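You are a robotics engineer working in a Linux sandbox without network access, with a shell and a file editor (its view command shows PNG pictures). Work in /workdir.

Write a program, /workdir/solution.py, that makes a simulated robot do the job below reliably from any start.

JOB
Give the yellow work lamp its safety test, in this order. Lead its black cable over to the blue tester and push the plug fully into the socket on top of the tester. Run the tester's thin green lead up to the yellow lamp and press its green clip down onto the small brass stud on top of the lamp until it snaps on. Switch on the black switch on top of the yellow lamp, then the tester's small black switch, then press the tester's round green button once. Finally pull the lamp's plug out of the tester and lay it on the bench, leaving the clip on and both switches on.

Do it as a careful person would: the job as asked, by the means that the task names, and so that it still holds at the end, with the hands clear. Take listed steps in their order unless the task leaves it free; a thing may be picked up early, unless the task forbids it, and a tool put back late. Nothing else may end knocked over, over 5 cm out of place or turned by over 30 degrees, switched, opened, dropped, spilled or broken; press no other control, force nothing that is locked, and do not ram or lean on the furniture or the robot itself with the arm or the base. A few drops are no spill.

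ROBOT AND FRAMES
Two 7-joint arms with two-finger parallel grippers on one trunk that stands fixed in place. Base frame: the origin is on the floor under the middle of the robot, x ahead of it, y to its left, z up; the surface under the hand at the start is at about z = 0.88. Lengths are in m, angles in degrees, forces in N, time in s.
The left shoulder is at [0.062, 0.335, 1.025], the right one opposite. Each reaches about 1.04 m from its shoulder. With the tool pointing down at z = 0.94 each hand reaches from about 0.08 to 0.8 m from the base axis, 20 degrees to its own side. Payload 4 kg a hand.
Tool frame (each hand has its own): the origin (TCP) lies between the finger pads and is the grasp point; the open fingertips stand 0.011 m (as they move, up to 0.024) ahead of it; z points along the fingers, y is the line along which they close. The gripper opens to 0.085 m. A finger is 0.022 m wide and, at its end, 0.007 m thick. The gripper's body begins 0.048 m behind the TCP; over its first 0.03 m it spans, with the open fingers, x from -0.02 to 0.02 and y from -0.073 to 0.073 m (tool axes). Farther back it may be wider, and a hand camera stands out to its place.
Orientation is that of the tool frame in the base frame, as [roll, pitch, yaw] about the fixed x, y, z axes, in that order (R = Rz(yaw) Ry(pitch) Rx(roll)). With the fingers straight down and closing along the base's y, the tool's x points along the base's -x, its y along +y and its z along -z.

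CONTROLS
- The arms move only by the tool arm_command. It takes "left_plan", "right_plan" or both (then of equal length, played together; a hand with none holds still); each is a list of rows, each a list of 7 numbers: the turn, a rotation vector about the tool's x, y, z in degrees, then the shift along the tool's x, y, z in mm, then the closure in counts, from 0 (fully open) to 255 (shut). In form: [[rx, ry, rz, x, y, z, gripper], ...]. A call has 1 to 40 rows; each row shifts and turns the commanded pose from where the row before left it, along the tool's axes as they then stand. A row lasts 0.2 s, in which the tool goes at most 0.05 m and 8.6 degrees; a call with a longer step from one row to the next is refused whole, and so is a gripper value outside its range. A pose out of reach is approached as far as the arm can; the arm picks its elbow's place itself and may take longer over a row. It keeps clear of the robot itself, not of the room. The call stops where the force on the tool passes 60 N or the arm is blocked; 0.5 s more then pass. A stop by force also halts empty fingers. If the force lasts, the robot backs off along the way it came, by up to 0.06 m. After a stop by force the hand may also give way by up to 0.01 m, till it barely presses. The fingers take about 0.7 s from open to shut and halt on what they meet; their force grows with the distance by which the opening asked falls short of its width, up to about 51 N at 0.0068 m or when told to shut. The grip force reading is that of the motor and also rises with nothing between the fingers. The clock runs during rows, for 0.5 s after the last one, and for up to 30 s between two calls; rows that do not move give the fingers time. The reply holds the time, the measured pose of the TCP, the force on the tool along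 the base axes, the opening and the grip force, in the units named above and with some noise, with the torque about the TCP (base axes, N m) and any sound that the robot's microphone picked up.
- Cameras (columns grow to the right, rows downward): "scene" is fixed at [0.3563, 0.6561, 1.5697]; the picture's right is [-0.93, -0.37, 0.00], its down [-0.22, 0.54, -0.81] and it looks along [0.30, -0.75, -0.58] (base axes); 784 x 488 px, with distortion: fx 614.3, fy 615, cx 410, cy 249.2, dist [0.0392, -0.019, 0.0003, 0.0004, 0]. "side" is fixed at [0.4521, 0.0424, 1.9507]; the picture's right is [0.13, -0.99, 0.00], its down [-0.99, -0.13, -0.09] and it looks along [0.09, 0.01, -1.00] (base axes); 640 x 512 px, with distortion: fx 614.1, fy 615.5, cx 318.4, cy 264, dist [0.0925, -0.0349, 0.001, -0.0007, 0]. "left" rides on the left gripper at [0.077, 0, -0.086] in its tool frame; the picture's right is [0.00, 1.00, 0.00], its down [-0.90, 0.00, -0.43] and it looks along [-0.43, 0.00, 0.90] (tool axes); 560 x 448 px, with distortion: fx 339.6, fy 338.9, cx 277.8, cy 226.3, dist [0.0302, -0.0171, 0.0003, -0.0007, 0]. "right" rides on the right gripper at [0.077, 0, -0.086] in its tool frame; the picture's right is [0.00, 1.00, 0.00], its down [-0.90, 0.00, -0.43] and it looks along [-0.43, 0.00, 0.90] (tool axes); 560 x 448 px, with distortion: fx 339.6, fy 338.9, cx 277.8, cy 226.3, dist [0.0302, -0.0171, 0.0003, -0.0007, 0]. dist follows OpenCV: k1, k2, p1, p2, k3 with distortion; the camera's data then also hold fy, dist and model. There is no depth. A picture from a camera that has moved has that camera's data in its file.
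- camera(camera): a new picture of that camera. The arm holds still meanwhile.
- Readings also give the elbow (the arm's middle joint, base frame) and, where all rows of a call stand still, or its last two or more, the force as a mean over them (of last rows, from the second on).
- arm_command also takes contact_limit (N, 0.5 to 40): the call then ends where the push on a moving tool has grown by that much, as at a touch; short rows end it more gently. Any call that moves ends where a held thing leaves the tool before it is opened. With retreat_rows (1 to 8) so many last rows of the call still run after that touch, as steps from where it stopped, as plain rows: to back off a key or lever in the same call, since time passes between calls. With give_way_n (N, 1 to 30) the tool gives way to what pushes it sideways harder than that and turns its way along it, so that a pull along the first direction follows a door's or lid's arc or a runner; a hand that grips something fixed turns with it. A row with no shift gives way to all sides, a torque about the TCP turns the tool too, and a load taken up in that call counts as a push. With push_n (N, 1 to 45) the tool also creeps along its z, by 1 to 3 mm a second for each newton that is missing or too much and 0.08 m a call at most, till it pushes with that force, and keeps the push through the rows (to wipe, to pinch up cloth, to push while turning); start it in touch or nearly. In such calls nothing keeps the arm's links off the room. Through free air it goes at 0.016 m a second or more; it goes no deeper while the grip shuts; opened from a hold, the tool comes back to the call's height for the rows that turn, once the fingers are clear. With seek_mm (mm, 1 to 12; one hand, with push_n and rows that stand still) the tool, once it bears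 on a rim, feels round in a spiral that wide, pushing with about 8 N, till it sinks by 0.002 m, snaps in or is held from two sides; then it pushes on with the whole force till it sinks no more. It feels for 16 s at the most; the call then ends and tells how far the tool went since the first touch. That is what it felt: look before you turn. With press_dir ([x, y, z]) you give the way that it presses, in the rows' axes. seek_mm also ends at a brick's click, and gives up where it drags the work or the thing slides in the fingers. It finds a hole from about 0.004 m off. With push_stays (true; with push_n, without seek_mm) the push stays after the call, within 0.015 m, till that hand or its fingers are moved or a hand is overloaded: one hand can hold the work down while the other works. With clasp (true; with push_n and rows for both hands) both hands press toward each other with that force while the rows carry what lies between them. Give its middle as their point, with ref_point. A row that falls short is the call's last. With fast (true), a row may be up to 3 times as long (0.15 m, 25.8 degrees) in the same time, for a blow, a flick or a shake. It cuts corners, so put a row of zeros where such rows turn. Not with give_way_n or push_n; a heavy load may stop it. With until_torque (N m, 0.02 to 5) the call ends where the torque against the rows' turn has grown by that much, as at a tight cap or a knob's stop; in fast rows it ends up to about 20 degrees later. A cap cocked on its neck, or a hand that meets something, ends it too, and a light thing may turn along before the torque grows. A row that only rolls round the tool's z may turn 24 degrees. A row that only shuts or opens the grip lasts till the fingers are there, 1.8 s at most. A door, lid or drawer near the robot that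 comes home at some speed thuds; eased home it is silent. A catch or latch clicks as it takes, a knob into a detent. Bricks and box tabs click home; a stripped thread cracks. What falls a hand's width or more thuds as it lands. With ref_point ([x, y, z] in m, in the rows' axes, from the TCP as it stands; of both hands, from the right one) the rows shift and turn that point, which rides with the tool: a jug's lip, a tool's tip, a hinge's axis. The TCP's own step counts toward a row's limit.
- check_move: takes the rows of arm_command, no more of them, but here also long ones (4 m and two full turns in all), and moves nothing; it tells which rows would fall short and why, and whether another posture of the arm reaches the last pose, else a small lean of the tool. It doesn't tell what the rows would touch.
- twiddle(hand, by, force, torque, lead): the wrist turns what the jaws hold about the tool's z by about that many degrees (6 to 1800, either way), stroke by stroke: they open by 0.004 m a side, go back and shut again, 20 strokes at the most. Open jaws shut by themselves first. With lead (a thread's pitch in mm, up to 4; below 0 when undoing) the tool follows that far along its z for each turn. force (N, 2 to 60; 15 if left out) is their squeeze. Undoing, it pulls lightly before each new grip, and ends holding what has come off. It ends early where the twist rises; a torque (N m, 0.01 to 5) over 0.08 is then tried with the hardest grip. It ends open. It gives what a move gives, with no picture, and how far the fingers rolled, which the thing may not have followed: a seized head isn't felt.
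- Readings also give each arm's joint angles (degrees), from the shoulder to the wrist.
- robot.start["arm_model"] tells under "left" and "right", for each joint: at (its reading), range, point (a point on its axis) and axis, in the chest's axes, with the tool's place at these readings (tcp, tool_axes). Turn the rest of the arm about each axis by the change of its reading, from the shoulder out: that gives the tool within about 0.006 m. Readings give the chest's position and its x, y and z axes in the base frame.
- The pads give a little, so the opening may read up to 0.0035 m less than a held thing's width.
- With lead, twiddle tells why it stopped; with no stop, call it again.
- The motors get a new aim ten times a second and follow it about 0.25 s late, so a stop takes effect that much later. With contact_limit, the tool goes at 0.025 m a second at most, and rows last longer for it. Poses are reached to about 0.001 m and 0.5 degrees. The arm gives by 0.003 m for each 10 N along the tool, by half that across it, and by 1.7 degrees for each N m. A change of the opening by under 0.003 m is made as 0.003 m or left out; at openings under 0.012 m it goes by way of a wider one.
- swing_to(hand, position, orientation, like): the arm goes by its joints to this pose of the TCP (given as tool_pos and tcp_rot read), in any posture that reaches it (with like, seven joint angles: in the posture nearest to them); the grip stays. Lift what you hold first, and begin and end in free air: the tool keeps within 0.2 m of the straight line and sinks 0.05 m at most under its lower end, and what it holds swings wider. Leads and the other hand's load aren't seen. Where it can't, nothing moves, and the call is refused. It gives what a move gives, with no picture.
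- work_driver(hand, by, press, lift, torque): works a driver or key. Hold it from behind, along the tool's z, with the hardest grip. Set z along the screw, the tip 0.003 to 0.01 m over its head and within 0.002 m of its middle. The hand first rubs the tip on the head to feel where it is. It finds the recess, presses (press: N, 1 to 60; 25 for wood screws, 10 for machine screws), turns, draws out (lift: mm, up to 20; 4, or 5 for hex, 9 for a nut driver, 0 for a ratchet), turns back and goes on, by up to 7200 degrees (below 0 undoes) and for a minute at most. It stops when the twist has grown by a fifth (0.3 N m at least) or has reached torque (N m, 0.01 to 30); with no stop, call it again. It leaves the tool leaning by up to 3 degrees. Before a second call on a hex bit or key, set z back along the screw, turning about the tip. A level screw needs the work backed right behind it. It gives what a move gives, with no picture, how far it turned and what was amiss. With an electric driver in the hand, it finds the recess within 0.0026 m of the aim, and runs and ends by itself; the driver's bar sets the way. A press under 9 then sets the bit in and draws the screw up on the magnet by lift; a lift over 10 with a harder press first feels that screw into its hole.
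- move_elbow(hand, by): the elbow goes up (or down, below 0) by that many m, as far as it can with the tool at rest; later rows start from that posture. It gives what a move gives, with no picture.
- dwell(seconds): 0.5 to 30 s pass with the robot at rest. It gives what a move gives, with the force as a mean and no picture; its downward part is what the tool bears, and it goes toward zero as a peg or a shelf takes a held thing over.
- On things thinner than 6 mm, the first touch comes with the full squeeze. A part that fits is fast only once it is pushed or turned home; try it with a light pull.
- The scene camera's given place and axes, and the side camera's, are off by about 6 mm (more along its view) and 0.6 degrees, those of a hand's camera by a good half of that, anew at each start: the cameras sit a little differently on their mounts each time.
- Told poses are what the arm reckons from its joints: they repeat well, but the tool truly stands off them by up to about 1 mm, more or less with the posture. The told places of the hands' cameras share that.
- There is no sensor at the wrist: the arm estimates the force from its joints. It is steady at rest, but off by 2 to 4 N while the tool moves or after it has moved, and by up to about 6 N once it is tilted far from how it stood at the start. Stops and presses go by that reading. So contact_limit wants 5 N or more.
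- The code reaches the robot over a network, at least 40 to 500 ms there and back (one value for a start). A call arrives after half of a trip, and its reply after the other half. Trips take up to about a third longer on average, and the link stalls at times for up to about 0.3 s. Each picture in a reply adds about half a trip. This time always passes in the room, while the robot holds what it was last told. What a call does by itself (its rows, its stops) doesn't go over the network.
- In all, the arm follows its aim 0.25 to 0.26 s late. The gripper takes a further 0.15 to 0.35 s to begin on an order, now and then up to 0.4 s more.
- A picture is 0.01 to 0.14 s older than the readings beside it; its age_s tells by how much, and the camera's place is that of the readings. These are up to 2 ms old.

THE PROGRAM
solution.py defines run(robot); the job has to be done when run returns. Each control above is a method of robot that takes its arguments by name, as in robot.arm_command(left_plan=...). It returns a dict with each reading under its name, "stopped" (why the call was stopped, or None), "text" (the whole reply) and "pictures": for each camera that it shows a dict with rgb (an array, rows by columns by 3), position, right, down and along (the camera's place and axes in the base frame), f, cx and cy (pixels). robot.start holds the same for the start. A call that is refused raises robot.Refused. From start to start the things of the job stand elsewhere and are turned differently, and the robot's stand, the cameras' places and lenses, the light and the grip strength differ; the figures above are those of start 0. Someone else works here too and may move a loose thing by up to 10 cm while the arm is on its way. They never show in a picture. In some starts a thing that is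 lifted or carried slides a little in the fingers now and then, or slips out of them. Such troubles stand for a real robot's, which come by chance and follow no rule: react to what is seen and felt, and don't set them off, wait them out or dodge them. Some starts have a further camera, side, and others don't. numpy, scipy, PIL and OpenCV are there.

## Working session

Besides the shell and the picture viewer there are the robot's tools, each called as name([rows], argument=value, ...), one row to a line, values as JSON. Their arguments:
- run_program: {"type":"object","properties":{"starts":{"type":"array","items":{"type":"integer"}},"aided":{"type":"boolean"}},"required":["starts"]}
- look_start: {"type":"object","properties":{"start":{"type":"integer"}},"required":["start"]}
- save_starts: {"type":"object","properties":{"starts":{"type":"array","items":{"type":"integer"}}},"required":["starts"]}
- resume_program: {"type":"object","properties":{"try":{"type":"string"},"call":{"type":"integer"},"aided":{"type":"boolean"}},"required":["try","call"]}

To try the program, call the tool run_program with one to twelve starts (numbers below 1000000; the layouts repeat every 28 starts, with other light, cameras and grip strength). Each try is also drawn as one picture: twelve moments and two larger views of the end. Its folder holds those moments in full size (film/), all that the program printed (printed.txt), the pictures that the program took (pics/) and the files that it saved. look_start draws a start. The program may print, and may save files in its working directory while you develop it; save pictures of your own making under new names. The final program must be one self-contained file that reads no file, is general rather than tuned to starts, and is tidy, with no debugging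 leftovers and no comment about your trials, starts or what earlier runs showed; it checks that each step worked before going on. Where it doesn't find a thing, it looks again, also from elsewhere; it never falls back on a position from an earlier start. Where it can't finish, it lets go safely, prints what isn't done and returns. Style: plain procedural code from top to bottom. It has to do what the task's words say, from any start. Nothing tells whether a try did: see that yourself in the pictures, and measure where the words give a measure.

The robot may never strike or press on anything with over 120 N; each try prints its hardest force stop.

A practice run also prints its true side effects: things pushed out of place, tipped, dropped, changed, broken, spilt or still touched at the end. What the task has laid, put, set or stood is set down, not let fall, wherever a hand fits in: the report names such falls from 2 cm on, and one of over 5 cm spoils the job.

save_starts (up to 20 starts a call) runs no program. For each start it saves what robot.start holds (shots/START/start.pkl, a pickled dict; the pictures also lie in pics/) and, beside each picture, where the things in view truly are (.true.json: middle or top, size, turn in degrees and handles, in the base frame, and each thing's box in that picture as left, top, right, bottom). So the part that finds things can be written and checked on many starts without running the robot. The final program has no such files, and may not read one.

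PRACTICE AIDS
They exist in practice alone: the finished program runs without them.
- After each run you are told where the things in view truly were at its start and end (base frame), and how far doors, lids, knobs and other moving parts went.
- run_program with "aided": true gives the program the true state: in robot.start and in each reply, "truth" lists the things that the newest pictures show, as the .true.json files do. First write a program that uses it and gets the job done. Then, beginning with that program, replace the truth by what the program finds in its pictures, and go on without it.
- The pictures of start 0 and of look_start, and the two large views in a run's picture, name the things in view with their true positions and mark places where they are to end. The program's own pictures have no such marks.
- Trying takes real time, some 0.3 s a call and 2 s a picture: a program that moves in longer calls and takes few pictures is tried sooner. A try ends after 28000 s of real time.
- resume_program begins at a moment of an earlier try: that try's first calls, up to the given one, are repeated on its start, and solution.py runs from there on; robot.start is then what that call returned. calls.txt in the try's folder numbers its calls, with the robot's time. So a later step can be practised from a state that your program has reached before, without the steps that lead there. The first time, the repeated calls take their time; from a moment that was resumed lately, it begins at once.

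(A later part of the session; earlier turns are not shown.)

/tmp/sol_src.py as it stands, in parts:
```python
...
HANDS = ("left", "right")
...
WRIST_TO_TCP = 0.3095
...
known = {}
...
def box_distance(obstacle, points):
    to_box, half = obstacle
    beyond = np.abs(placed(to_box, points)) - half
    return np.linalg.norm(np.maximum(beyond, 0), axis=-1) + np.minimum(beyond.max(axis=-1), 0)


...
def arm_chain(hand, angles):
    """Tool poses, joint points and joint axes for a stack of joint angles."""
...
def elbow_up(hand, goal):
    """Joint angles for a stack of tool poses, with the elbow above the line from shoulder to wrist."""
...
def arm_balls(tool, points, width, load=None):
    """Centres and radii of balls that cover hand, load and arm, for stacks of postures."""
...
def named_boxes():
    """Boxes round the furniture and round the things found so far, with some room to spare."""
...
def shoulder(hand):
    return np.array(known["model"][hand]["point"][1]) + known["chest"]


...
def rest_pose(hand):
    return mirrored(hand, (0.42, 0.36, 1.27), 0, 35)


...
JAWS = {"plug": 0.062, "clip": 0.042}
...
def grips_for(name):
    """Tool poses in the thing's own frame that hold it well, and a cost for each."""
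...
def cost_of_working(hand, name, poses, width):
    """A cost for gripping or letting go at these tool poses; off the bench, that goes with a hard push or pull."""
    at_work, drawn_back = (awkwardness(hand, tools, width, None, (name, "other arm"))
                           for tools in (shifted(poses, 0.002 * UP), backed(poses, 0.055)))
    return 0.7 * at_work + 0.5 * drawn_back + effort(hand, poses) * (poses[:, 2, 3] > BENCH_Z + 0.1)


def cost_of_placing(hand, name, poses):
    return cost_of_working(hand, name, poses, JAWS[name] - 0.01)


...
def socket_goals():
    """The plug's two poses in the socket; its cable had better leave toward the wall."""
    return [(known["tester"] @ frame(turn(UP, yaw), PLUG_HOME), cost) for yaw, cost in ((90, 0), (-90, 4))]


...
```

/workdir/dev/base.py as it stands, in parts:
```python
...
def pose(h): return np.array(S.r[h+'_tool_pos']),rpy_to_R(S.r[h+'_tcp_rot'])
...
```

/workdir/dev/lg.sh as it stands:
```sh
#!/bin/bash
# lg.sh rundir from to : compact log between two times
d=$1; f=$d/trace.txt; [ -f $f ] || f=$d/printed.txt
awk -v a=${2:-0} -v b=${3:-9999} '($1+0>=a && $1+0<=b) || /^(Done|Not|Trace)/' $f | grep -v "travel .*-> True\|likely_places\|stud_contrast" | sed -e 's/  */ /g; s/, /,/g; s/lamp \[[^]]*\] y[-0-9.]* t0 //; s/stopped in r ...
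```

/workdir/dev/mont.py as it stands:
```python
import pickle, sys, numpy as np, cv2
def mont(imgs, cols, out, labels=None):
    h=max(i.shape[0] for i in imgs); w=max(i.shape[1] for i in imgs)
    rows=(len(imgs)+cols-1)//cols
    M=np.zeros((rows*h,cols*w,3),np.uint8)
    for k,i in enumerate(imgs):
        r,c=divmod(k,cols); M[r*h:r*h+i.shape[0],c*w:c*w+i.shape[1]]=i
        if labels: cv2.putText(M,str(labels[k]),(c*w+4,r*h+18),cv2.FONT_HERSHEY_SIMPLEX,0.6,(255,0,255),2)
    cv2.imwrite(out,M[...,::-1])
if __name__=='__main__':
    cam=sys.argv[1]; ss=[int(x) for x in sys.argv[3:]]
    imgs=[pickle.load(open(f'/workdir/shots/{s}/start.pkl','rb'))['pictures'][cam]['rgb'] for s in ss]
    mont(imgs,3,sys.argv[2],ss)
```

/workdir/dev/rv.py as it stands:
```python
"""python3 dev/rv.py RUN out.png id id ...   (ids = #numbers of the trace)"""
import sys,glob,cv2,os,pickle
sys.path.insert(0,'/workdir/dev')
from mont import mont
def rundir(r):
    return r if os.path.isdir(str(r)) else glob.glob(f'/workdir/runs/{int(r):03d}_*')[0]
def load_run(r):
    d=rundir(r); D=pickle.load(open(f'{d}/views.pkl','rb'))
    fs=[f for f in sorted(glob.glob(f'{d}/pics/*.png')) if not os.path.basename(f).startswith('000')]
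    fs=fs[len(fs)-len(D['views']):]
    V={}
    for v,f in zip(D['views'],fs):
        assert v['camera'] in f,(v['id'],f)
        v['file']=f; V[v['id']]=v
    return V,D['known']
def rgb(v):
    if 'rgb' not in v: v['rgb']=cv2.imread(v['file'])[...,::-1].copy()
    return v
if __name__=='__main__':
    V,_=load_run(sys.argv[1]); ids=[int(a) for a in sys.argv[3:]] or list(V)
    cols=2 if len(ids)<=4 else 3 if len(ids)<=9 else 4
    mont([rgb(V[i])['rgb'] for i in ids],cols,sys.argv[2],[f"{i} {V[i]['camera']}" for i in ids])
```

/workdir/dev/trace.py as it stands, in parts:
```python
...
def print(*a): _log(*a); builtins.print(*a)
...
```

View /tmp/m.png

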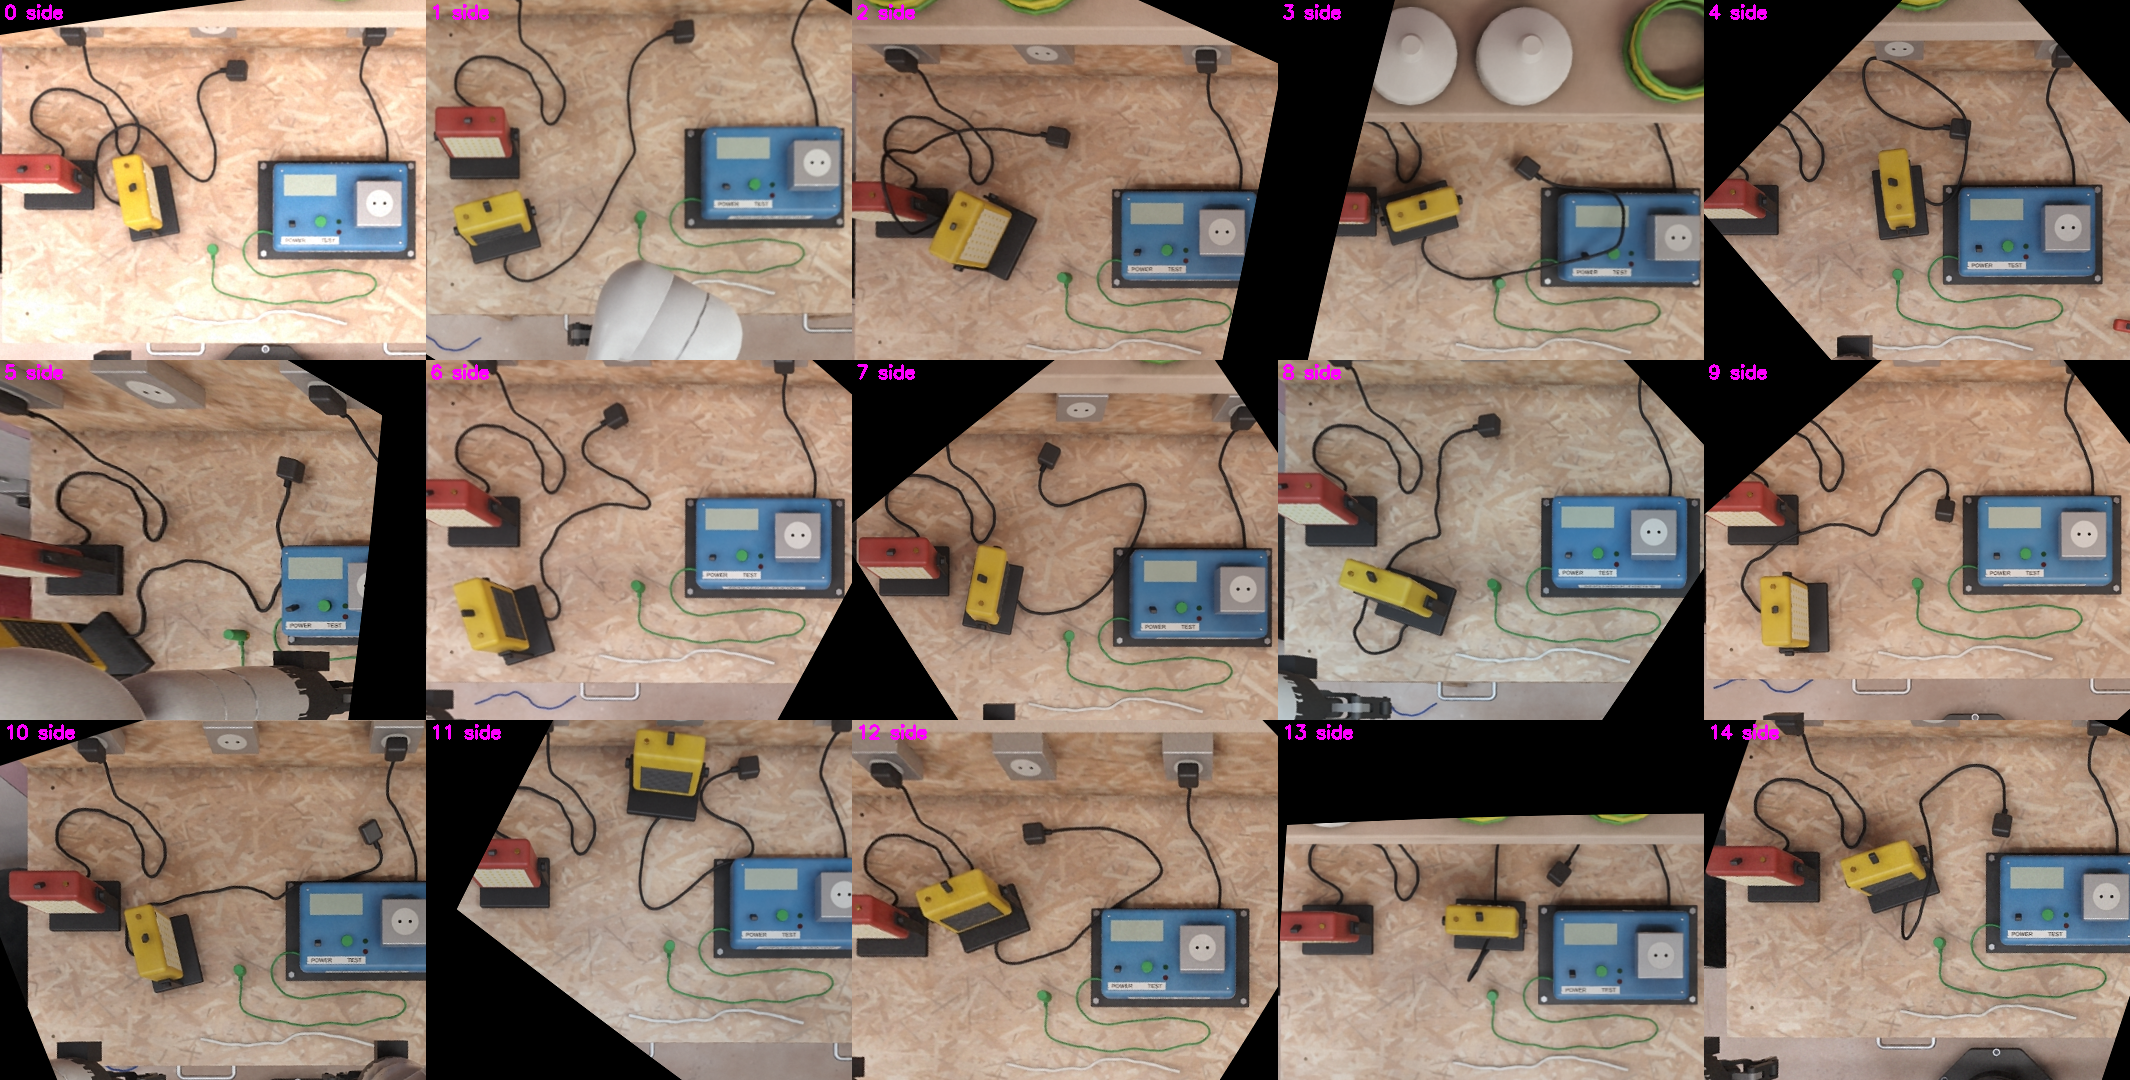

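View /tmp/m2.png

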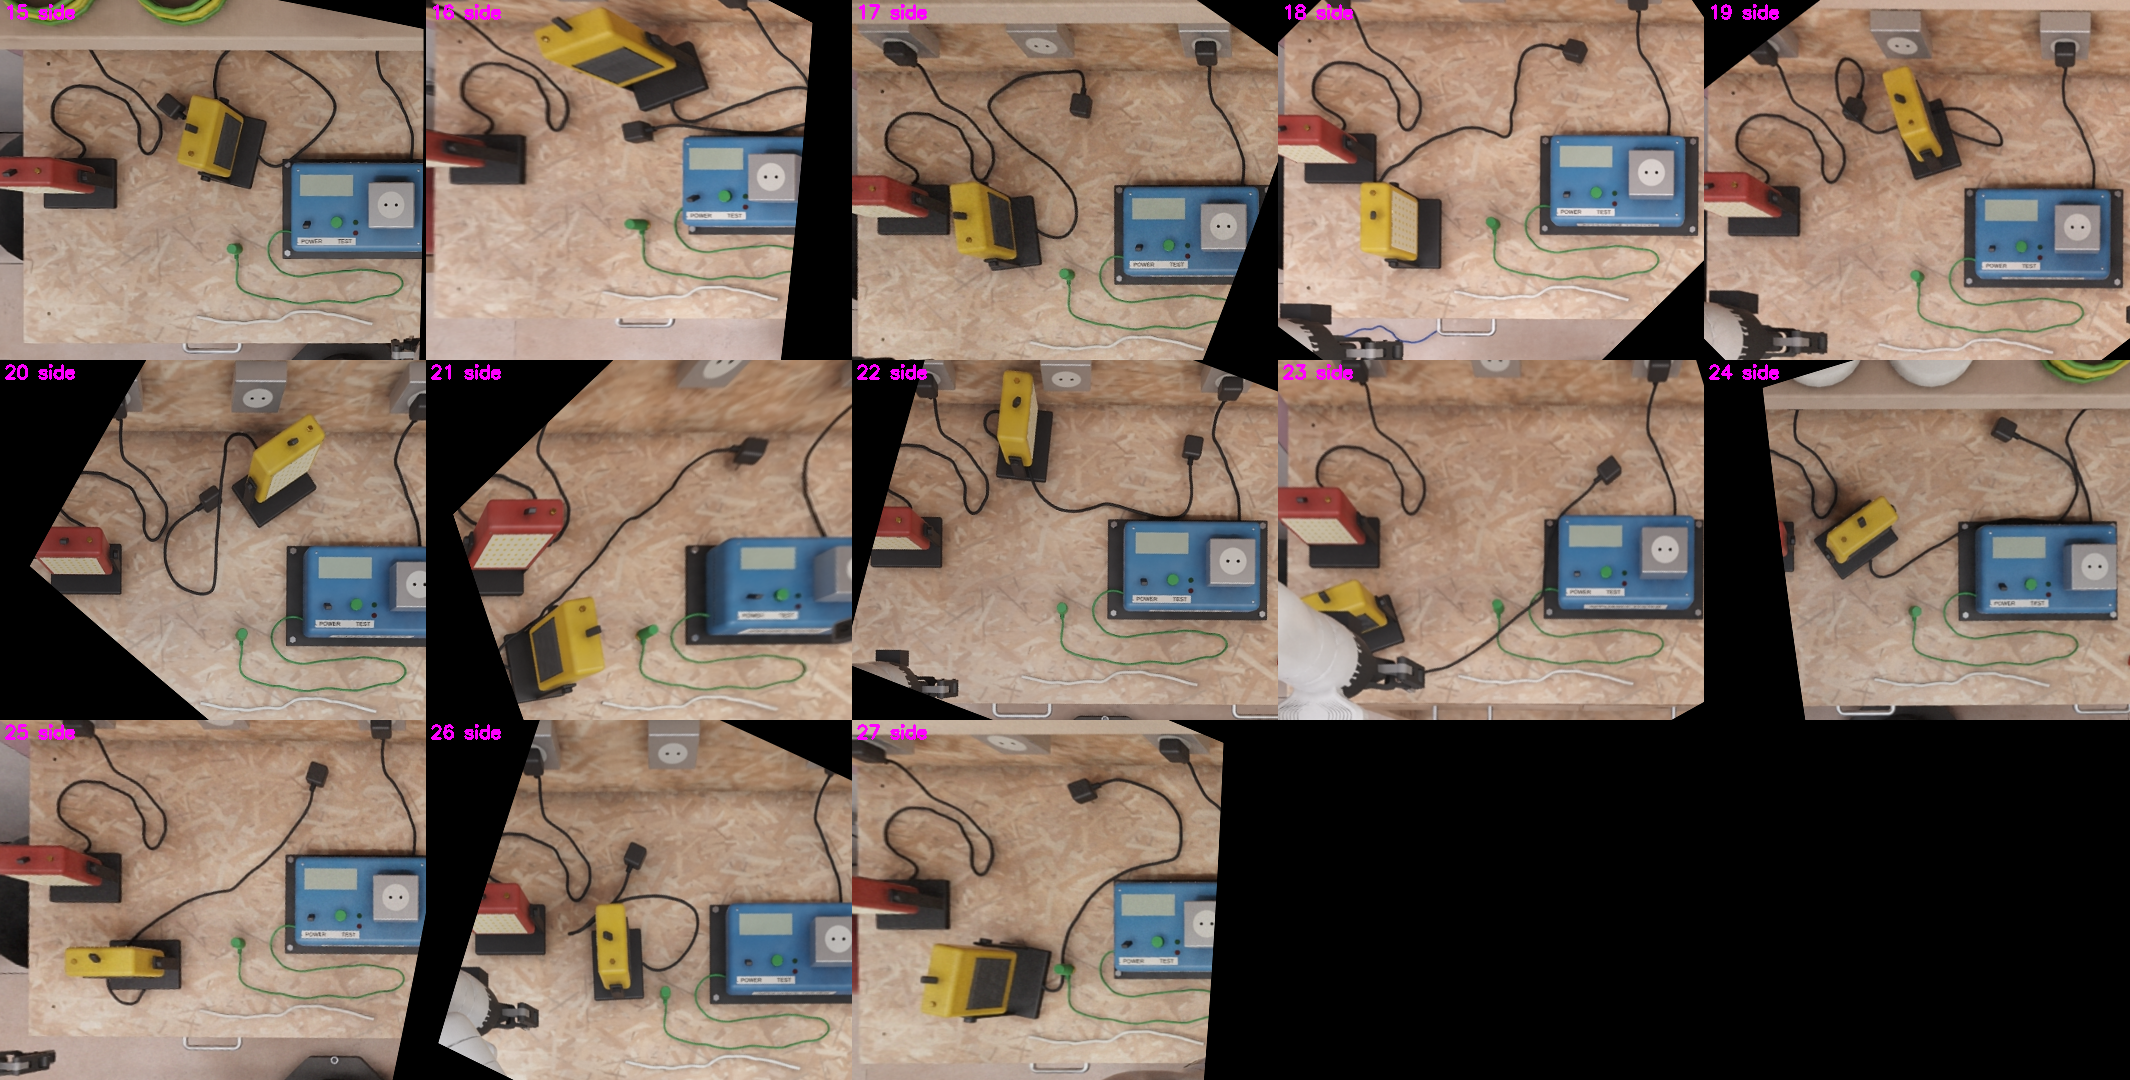

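```bash
cd /workdir; cat > dev/off.py <<'EOF'
import sys,os,pickle; sys.path.insert(0,'/workdir/dev')
import numpy as np
from rv import load_run, rgb
src=''.join(open('/workdir/dev/parts/'+f).read() for f in sorted(os.listdir('/workdir/dev/parts')) if f.endswith('.py')); exec(src)
def use_run(d):
    V,K=load_run(d); known.clear(); known.update(K)
    known['reading']={}
    for h in HANDS:
        known['aim'][h]=rest_pose(h); known['reading'][f'{h}_joint angles']=elbow_up(h,rest_pose(h)[None])[0]
    known['tried']=[]
    return V
def short(x): return f"[{np.round(x[:3, 3] * 1000, 1).tolist()} {np.round(Rotation.from_matrix(x[:3, :3]).as_euler('xyz', degrees=True), 1).tolist()}]"
def why(hand,pose,width,leave=()):
    q=elbow_up(hand,pose[None]); tool,p,_=arm_chain(hand,q); c,r=arm_balls(tool,p,width)
    best=min(((box_distance(b,c)[0]-r).min(),n,int((box_distance(b,c)[0]-r).argmin())) for n,b in named_boxes().items() if n not in leave)
    return f"wrist {np.linalg.norm(pose[:3,3]-WRIST_TO_TCP*pose[:3,2]-shoulder(hand)):.3f} q {np.round(q[0]).astype(int).tolist()} room {best[0]:.3f} {best[1]} ball {best[2]}"
EOF
cat > /tmp/t5.py <<'EOF'
exec(open('/workdir/dev/off.py').read())
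for s in (15,20):
    V=use_run(f'/workdir/runs/013_start{s}'); print(s, short(known['plug']))
    grips,gc=grips_for('plug'); picks=known['plug']@grips
    for h in HANDS:
        c=cost_of_working(h,'plug',picks,JAWS['plug'])
        on=[cost_of_placing(h,'plug',g@grips) for g,_ in socket_goals()]
        for i in range(len(grips)):
            if np.isfinite(c[i]): print(h,short(grips[i]),round(c[i],1),[round(o[i],1) for o in on])
    for i in range(len(grips)):
        if picks[i][2,2]<-0.5 and i%2==0 or abs(grips[i][1,1])>0.9 and picks[i][2,2]<-0.5: print('  ',short(picks[i]),why('left',picks[i],0.062,('plug',)))
EOF
python3 /tmp/t5.py
```

```text
15 [[795.3, 186.4, 910.7] [-2.2, 0.0, -39.9]]
   [[776.3, 203.0, 925.3] [-175.6, 59.9, 143.9]] wrist 0.516 q [-5, 47, 0, 91, -100, 40, -52] room -0.070 other lamp head ball 9
   [[804.4, 197.2, 921.7] [-179.9, 52.2, 50.2]] wrist 0.904 q [-6, 90, 2, -13, -46, 132, -68] room -0.049 other lamp switch ball 38
   [[813.0, 172.6, 929.5] [176.6, 50.0, -42.5]] wrist 0.992 q [21, 89, -2, -13, 26, 148, 36] room -0.049 lamp head ball 28
   [[778.6, 201.2, 929.5] [-176.6, 49.9, 142.7]] wrist 0.549 q [-3, 45, 0, 84, -73, 34, -80] room -0.060 other lamp head ball 9
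   [[802.6, 195.0, 923.2] [-180.0, 42.2, 50.2]] wrist 0.882 q [-3, 87, 2, -13, -37, 129, -65] room -0.033 other lamp switch ball 38
   [[810.3, 175.0, 933.1] [177.2, 40.0, -41.7]] wrist 0.959 q [19, 87, -1, -13, 18, 142, 34] room -0.051 lamp head ball 9
   [[781.5, 199.0, 933.1] [-177.2, 39.9, 142.0]] wrist 0.590 q [-1, 45, 0, 73, -44, 39, -110] room -0.046 other lamp head ball 9
   [[800.7, 192.7, 923.9] [-180.0, 32.2, 50.2]] wrist 0.859 q [0, 85, 1, -13, -28, 126, -63] room -0.012 other lamp yoke ball 19
   [[798.8, 190.5, 923.9] [-180.0, 22.2, 50.2]] wrist 0.834 q [3, 83, 1, -13, -20, 122, -61] room -0.003 bench ball 3
   [[797.1, 188.4, 923.2] [-180.0, 12.2, 50.1]] wrist 0.807 q [7, 81, 1, -13, -11, 118, -61] room 0.004 bench ball 3
   [[795.6, 186.7, 921.7] [-180.0, 2.2, 50.1]] wrist 0.781 q [10, 80, 1, -13, -2, 114, -61] room 0.010 bench ball 3
   [[794.2, 185.0, 923.4] [-180.0, -7.8, 50.1]] wrist 0.756 q [14, 80, 1, -13, 7, 110, -61] room 0.011 lamp head ball 25
   [[792.6, 183.0, 924.3] [-180.0, -17.8, 50.1]] wrist 0.732 q [18, 71, 0, 8, 16, 94, -66] room -0.006 lamp head ball 25
   [[790.7, 180.8, 924.5] [-180.0, -27.8, 50.1]] wrist 0.710 q [22, 63, 0, 30, 27, 79, -76] room -0.024 lamp head ball 25
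   [[788.7, 178.4, 924.0] [-180.0, -37.8, 50.1]] wrist 0.691 q [26, 61, 0, 40, 39, 73, -86] room -0.047 lamp switch ball 27
   [[781.5, 199.0, 933.1] [177.2, -39.9, -38.0]] wrist 0.590 q [-1, 45, 0, 73, -44, 39, 70] room -0.022 other lamp head ball 27
   [[810.3, 175.0, 933.1] [-177.2, -40.0, 138.3]] wrist 0.959 q [19, 87, -1, -13, 18, 142, -146] room -0.022 lamp head ball 27
   [[786.9, 176.2, 922.7] [-180.0, -47.8, 50.1]] wrist 0.675 q [30, 61, 0, 47, 51, 70, -97] room -0.059 lamp head ball 26
   [[778.6, 201.2, 929.5] [176.6, -49.9, -37.3]] wrist 0.549 q [-3, 45, 0, 84, -73, 34, 100] room -0.044 other lamp head ball 27
   [[813.0, 172.6, 929.5] [-176.6, -50.0, 137.5]] wrist 0.992 q [21, 89, -2, -13, 26, 148, -144] room -0.050 lamp head ball 28
   [[785.1, 174.1, 920.7] [-179.9, -57.8, 50.1]] wrist 0.665 q [33, 63, 0, 51, 62, 71, -108] room -0.072 lamp head ball 26
   [[776.3, 203.0, 925.3] [175.6, -59.9, -36.1]] wrist 0.516 q [-5, 47, 0, 91, -100, 40, 128] room -0.057 other lamp head ball 28
20 [[738.1, 132.0, 901.4] [1.6, 72.6, -142.8]]
   [[736.9, 131.4, 930.6] [179.5, -2.6, 35.7]] wrist 0.732 q [17, 66, 0, 17, 2, 96, -53] room -0.000 lamp head ball 8
   [[732.8, 128.5, 929.9] [179.5, -12.6, 35.8]] wrist 0.698 q [21, 56, 0, 39, 11, 78, -58] room -0.013 lamp head ball 8
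   [[728.9, 125.6, 928.3] [179.5, -22.6, 35.9]] wrist 0.665 q [25, 51, 0, 53, 21, 66, -68] room -0.025 lamp yoke ball 8
   [[725.2, 123.0, 926.0] [179.4, -32.6, 36.0]] wrist 0.635 q [30, 49, 0, 63, 35, 58, -82] room -0.033 lamp yoke ball 8
   [[725.2, 123.0, 926.0] [-179.4, 32.6, -144.0]] wrist 0.635 q [30, 49, 0, 63, 35, 58, 98] room -0.033 lamp yoke ball 19
   [[728.9, 125.6, 928.3] [-179.5, 22.6, -144.1]] wrist 0.665 q [25, 51, 0, 53, 21, 66, 112] room -0.025 lamp yoke ball 19
   [[732.8, 128.5, 929.9] [-179.5, 12.6, -144.2]] wrist 0.698 q [21, 56, 0, 39, 11, 78, 122] room -0.013 lamp head ball 19
   [[736.9, 131.4, 930.6] [-179.5, 2.6, -144.3]] wrist 0.732 q [17, 66, 0, 17, 2, 96, 127] room -0.000 lamp head ball 19
```

```bash
cd /workdir; W=200 dev/lg.sh runs/013_start23 48 172 | grep -v "stud_ev\|cable_near\|ELBOW\|move_\|swing\| LR \|pic scene\|pic side" | grep -v "^ *1[012][0-9]\..* pic" | head -64
```

```text
Done: find the tester and the lamp
 51.9 #21 arm_c R 10 [743.6,-168.2,971.5] [179.5,-50.1,60.4] q [-32,59,-60,74,9,36,57] F [0.3,2.4,-3] w 0.0853 
 55.3 #23 pic right plug [0.782,-0.098,0.902] y-144.0 t8 clip [0.52,0.12,0.897] y-90.0 t0
 55.3 pose_in (v20,v23) plug [0.785,-0.095,0.911] -> ([[781.8,-97.2,910.2] [8.3,-0.3,-144.3]],0.881)
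 55.3 find_loose -> True cpu 2.6
 55.3 take_hold plug G
 55.3 plan_carry plug G -> ((left,[[-0,-7.8,13.5] [180,-30,90]]),(left,[[-0,-10.8,12.9] [180,-40,90]]),(right,[[18.8,-0,22.4] [180,-40,180]]))
 61.3 #24 arm_c R 15 [419,-360.4,1270.2] [179.8,-35.1,-0.1] q [-10,-16,0,89,-6,73,10] F [0,0.5,-0.5] w 0.0853 
 67.3 #25 arm_c L 21 [756.4,-62.1,967.3] [179.4,-38.3,-53.8] q [11,54,-27,53,3,43,31] F [2.2,1.7,0.9] w 0.0624 
 69.1 #27 pic left plug [0.782,-0.098,0.902] y-144.0 t8 clip [0.52,0.12,0.897] y-90.0 t0
 69.1 fit (v27) [[781.8,-97.2,910.2] [8.3,-0.3,-144.3]] (14,8,5..5) -> ([[779.8,-96.6,910.1] [8.5,-0.3,-144.2]],0.934)
 73.4 #28 arm_c L 12 {'contact_limit': 12} [774.8,-89,924.3] [179.8,-38.6,-54.1] q [18,58,-15,48,-10,41,37] F [1.3,0.9,1.7] w 0.0624 
 75.9 #29 arm_c L 1 [774.6,-89,924.2] [179.8,-38.6,-54.1] q [18,58,-15,48,-10,41,37] F [1.2,0.9,1.8] w 0.0359 
 75.9 take_hold -> left cpu 1.3
 75.9 insert_plug left
 77.8 #30 arm_c L 6 [763.7,-73.4,971.4] [179.8,-38.7,-54] q [17,53,-16,50,-10,44,37] F [1.7,1.1,-0.3] w 0.0135 ['STOP 6 (left hand): the held thing left the tool; ']
 77.8 insert_plug -> False
 77.8 put_away left plug
 77.8 lay_down left plug
 77.8 best_goal left plug G -> [[800.1,-24.6,910.5] [0,0,-135]]
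 80.0 #31 arm_c L 4 [794.1,-18.9,943.7] [179.7,-30.2,-45.1] q [18,58,-8,38,-7,56,27] F [1.5,-0.1,0.5] w 0.0 
 82.1 #32 arm_c L 1 [794.1,-19,944.4] [-179.8,-29.9,-45.3] q [19,58,-8,38,-6,56,26] F [1.2,0.6,0.6] w 0.0616 
 84.3 #33 arm_c L 6 [778.6,-3.1,998.1] [-179.8,-29.9,-45.3] q [18,53,-8,39,-6,60,26] F [1.8,0.2,0.1] w 0.0616 
 84.3 lay_down -> None
 84.3 survey
 89.2 #34 arm_c L 16 [419.4,361.1,1269.3] [179.7,-35.2,-0.1] q [2,-16,7,89,-2,72,6] F [0.8,-0.3,-1.9] w 0.0853 
 94.2 #38 pic left plug [0.773,-0.093,0.902] y-145.0 t7 clip [0.52,0.12,0.897] y-90.0 t0
 94.2 #39 pic right plug [0.773,-0.093,0.902] y-145.0 t7 clip [0.52,0.12,0.897] y-90.0 t0
 99.3 #41 pic left plug [0.773,-0.093,0.902] y-145.0 t7 clip [0.52,0.12,0.897] y-90.0 t0
 99.3 #42 pic right plug [0.773,-0.093,0.902] y-145.0 t7 clip [0.52,0.12,0.897] y-90.0 t0
 110.1 find_lamp (v35,v36,v38..10)
 110.1 fit (v38,v39,v41..8) [[480,380,880] [0,0,110]] (25,16,12..7) -> ([[475.2,390,880] [-0,0,109.2]],0.982)
 110.1 find_lamp -> True
 110.1 survey -> None cpu 1.0
 110.1 put_away -> None cpu 1.3
 110.1 find_loose plug
 116.5 #50 arm_c R 16 [731.5,-91.9,1003.5] [179.8,-20.1,0.1] q [12,48,-29,48,33,71,-36] F [-0.1,1,-0.9] w 0.0853 
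 120.1 #52 arm_c R 7 [702.3,-49.7,968.8] [179.7,-50.1,-29.9] q [47,48,10,69,50,57,-98] F [-0.4,0.3,-0.5] w 0.0853 
 120.1 pose_in (v51,v53) plug [0.775,-0.09,0.911] -> ([[773.1,-92.3,911.2] [5.1,0.6,-144.9]],0.898)
 120.1 find_loose -> True cpu 2.6
 120.1 take_hold plug G
 120.1 plan_carry plug G -> ((left,[[-0,-7.8,13.5] [180,-30,90]]),(left,[[-0,-10.8,12.9] [180,-40,90]]))
 126.0 #54 arm_c R 16 [419.4,-360.4,1270.9] [179.7,-35.1,0.4] q [29,-19,21,89,11,74,-6] F [0.3,1.1,-0.8] w 0.0853 
 135.8 #57 arm_c L 20 [748.4,-59.9,969.2] [-179.4,-35.2,-55.3] q [17,52,-14,51,-9,47,36] F [1.2,0.9,0.7] w 0.0624 
 135.8 #58 pic left plug [0.773,-0.093,0.902] y-145.0 t7 clip [0.52,0.12,0.897] y-90.0 t0
 135.8 fit (v58) [[773.1,-92.3,911.2] [5.1,0.6,-144.9]] (14,8,5..5) -> ([[771.3,-91.5,910.8] [5.3,0.6,-145.1]],0.930)
 140.6 #59 arm_c L 13 {'contact_limit': 12} [765.8,-84.5,923.1] [-179.4,-35.2,-55.3] q [20,58,-13,46,-8,46,36] F [1.8,2,0.9] w 0.0624 
 142.4 #60 arm_c L 1 [765.7,-84.4,923.2] [-179.4,-35.2,-55.3] q [20,58,-13,46,-8,46,36] F [1.6,1.8,1] w 0.0359 
 142.4 take_hold -> left cpu 1.2
 142.4 insert_plug left
 144.7 #61 arm_c L 6 [754.9,-69.7,972.3] [-179.4,-35.2,-55.3] q [18,53,-13,47,-8,49,35] F [3.2,0.4,-1.4] w 0.0359 
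 144.7 best_goal left plug G -> [[600,-194.4,988.8] [0,-0.1,-90]]
 144.7 lead_round_lamp left [[600,-194.4,988.8] [0,-0.1,-90]]
 144.7 lead_round_lamp -> True
 148.7 #62 arm_c L 13 [592.6,-194.4,1043.6] [179.9,-30,-0.2] q [59,52,20,33,7,76,-50] F [0,1.9,-2] w 0.0359 
 152.6 #63 arm_c R 11 [541.1,-297.9,1103.2] [179.7,-59.7,60.3] q [100,-36,105,105,-30,48,92] F [-0.4,0.9,-2.2] w 0.0853 
 155.1 #65 pic right plug [0.601,-0.195,1.022] y-91.0 t2 lamp [0.477,0.39,0.967] y109.0 t0
 155.1 #66 pic left plug [0.601,-0.195,1.022] y-91.0 t2 lamp [0.477,0.39,0.967] y109.0 t0
 155.1 fit (v66,v65) [[599.7,-194,1031] [0,-0.1,-90.3]] -> ([[599.5,-194.1,1030.9] [1.6,-0.1,-90.6]],0.763)
 158.4 #67 arm_c L 3 [592.5,-194,1026.5] [179.6,-28.4,0.3] q [59,53,20,34,6,75,-50] F [-0.1,0.6,-1.4] w 0.0359 
 158.4 push_plug_home left
 161.2 #68 arm_c L 14 {'contact_limit': 8} [591.5,-194.1,1017.9] [179.7,-28.3,0.3] q [59,53,19,36,6,74,-50] F [-1.5,1.4,-1.5] w 0.0359 ['STOP 9 (left hand)
 163.6 #69 arm_c L 7 {'push_n': 25} [590.8,-193.9,1007] [179.2,-29,0.6] q [60,52,20,40,6,70,-52] F [-7.6,6.6,21] w 0.0359 
 166.4 #70 arm_c L 7 {'push_n': 45} [591.4,-193.9,1000.4] [178.8,-29.8,0.6] q [60,52,20,43,7,67,-52] F [-1.6,1.8,1] w 0.0359 ['heard: snap','STOP 7 (left hand): the arm was blocked; the comma']
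```

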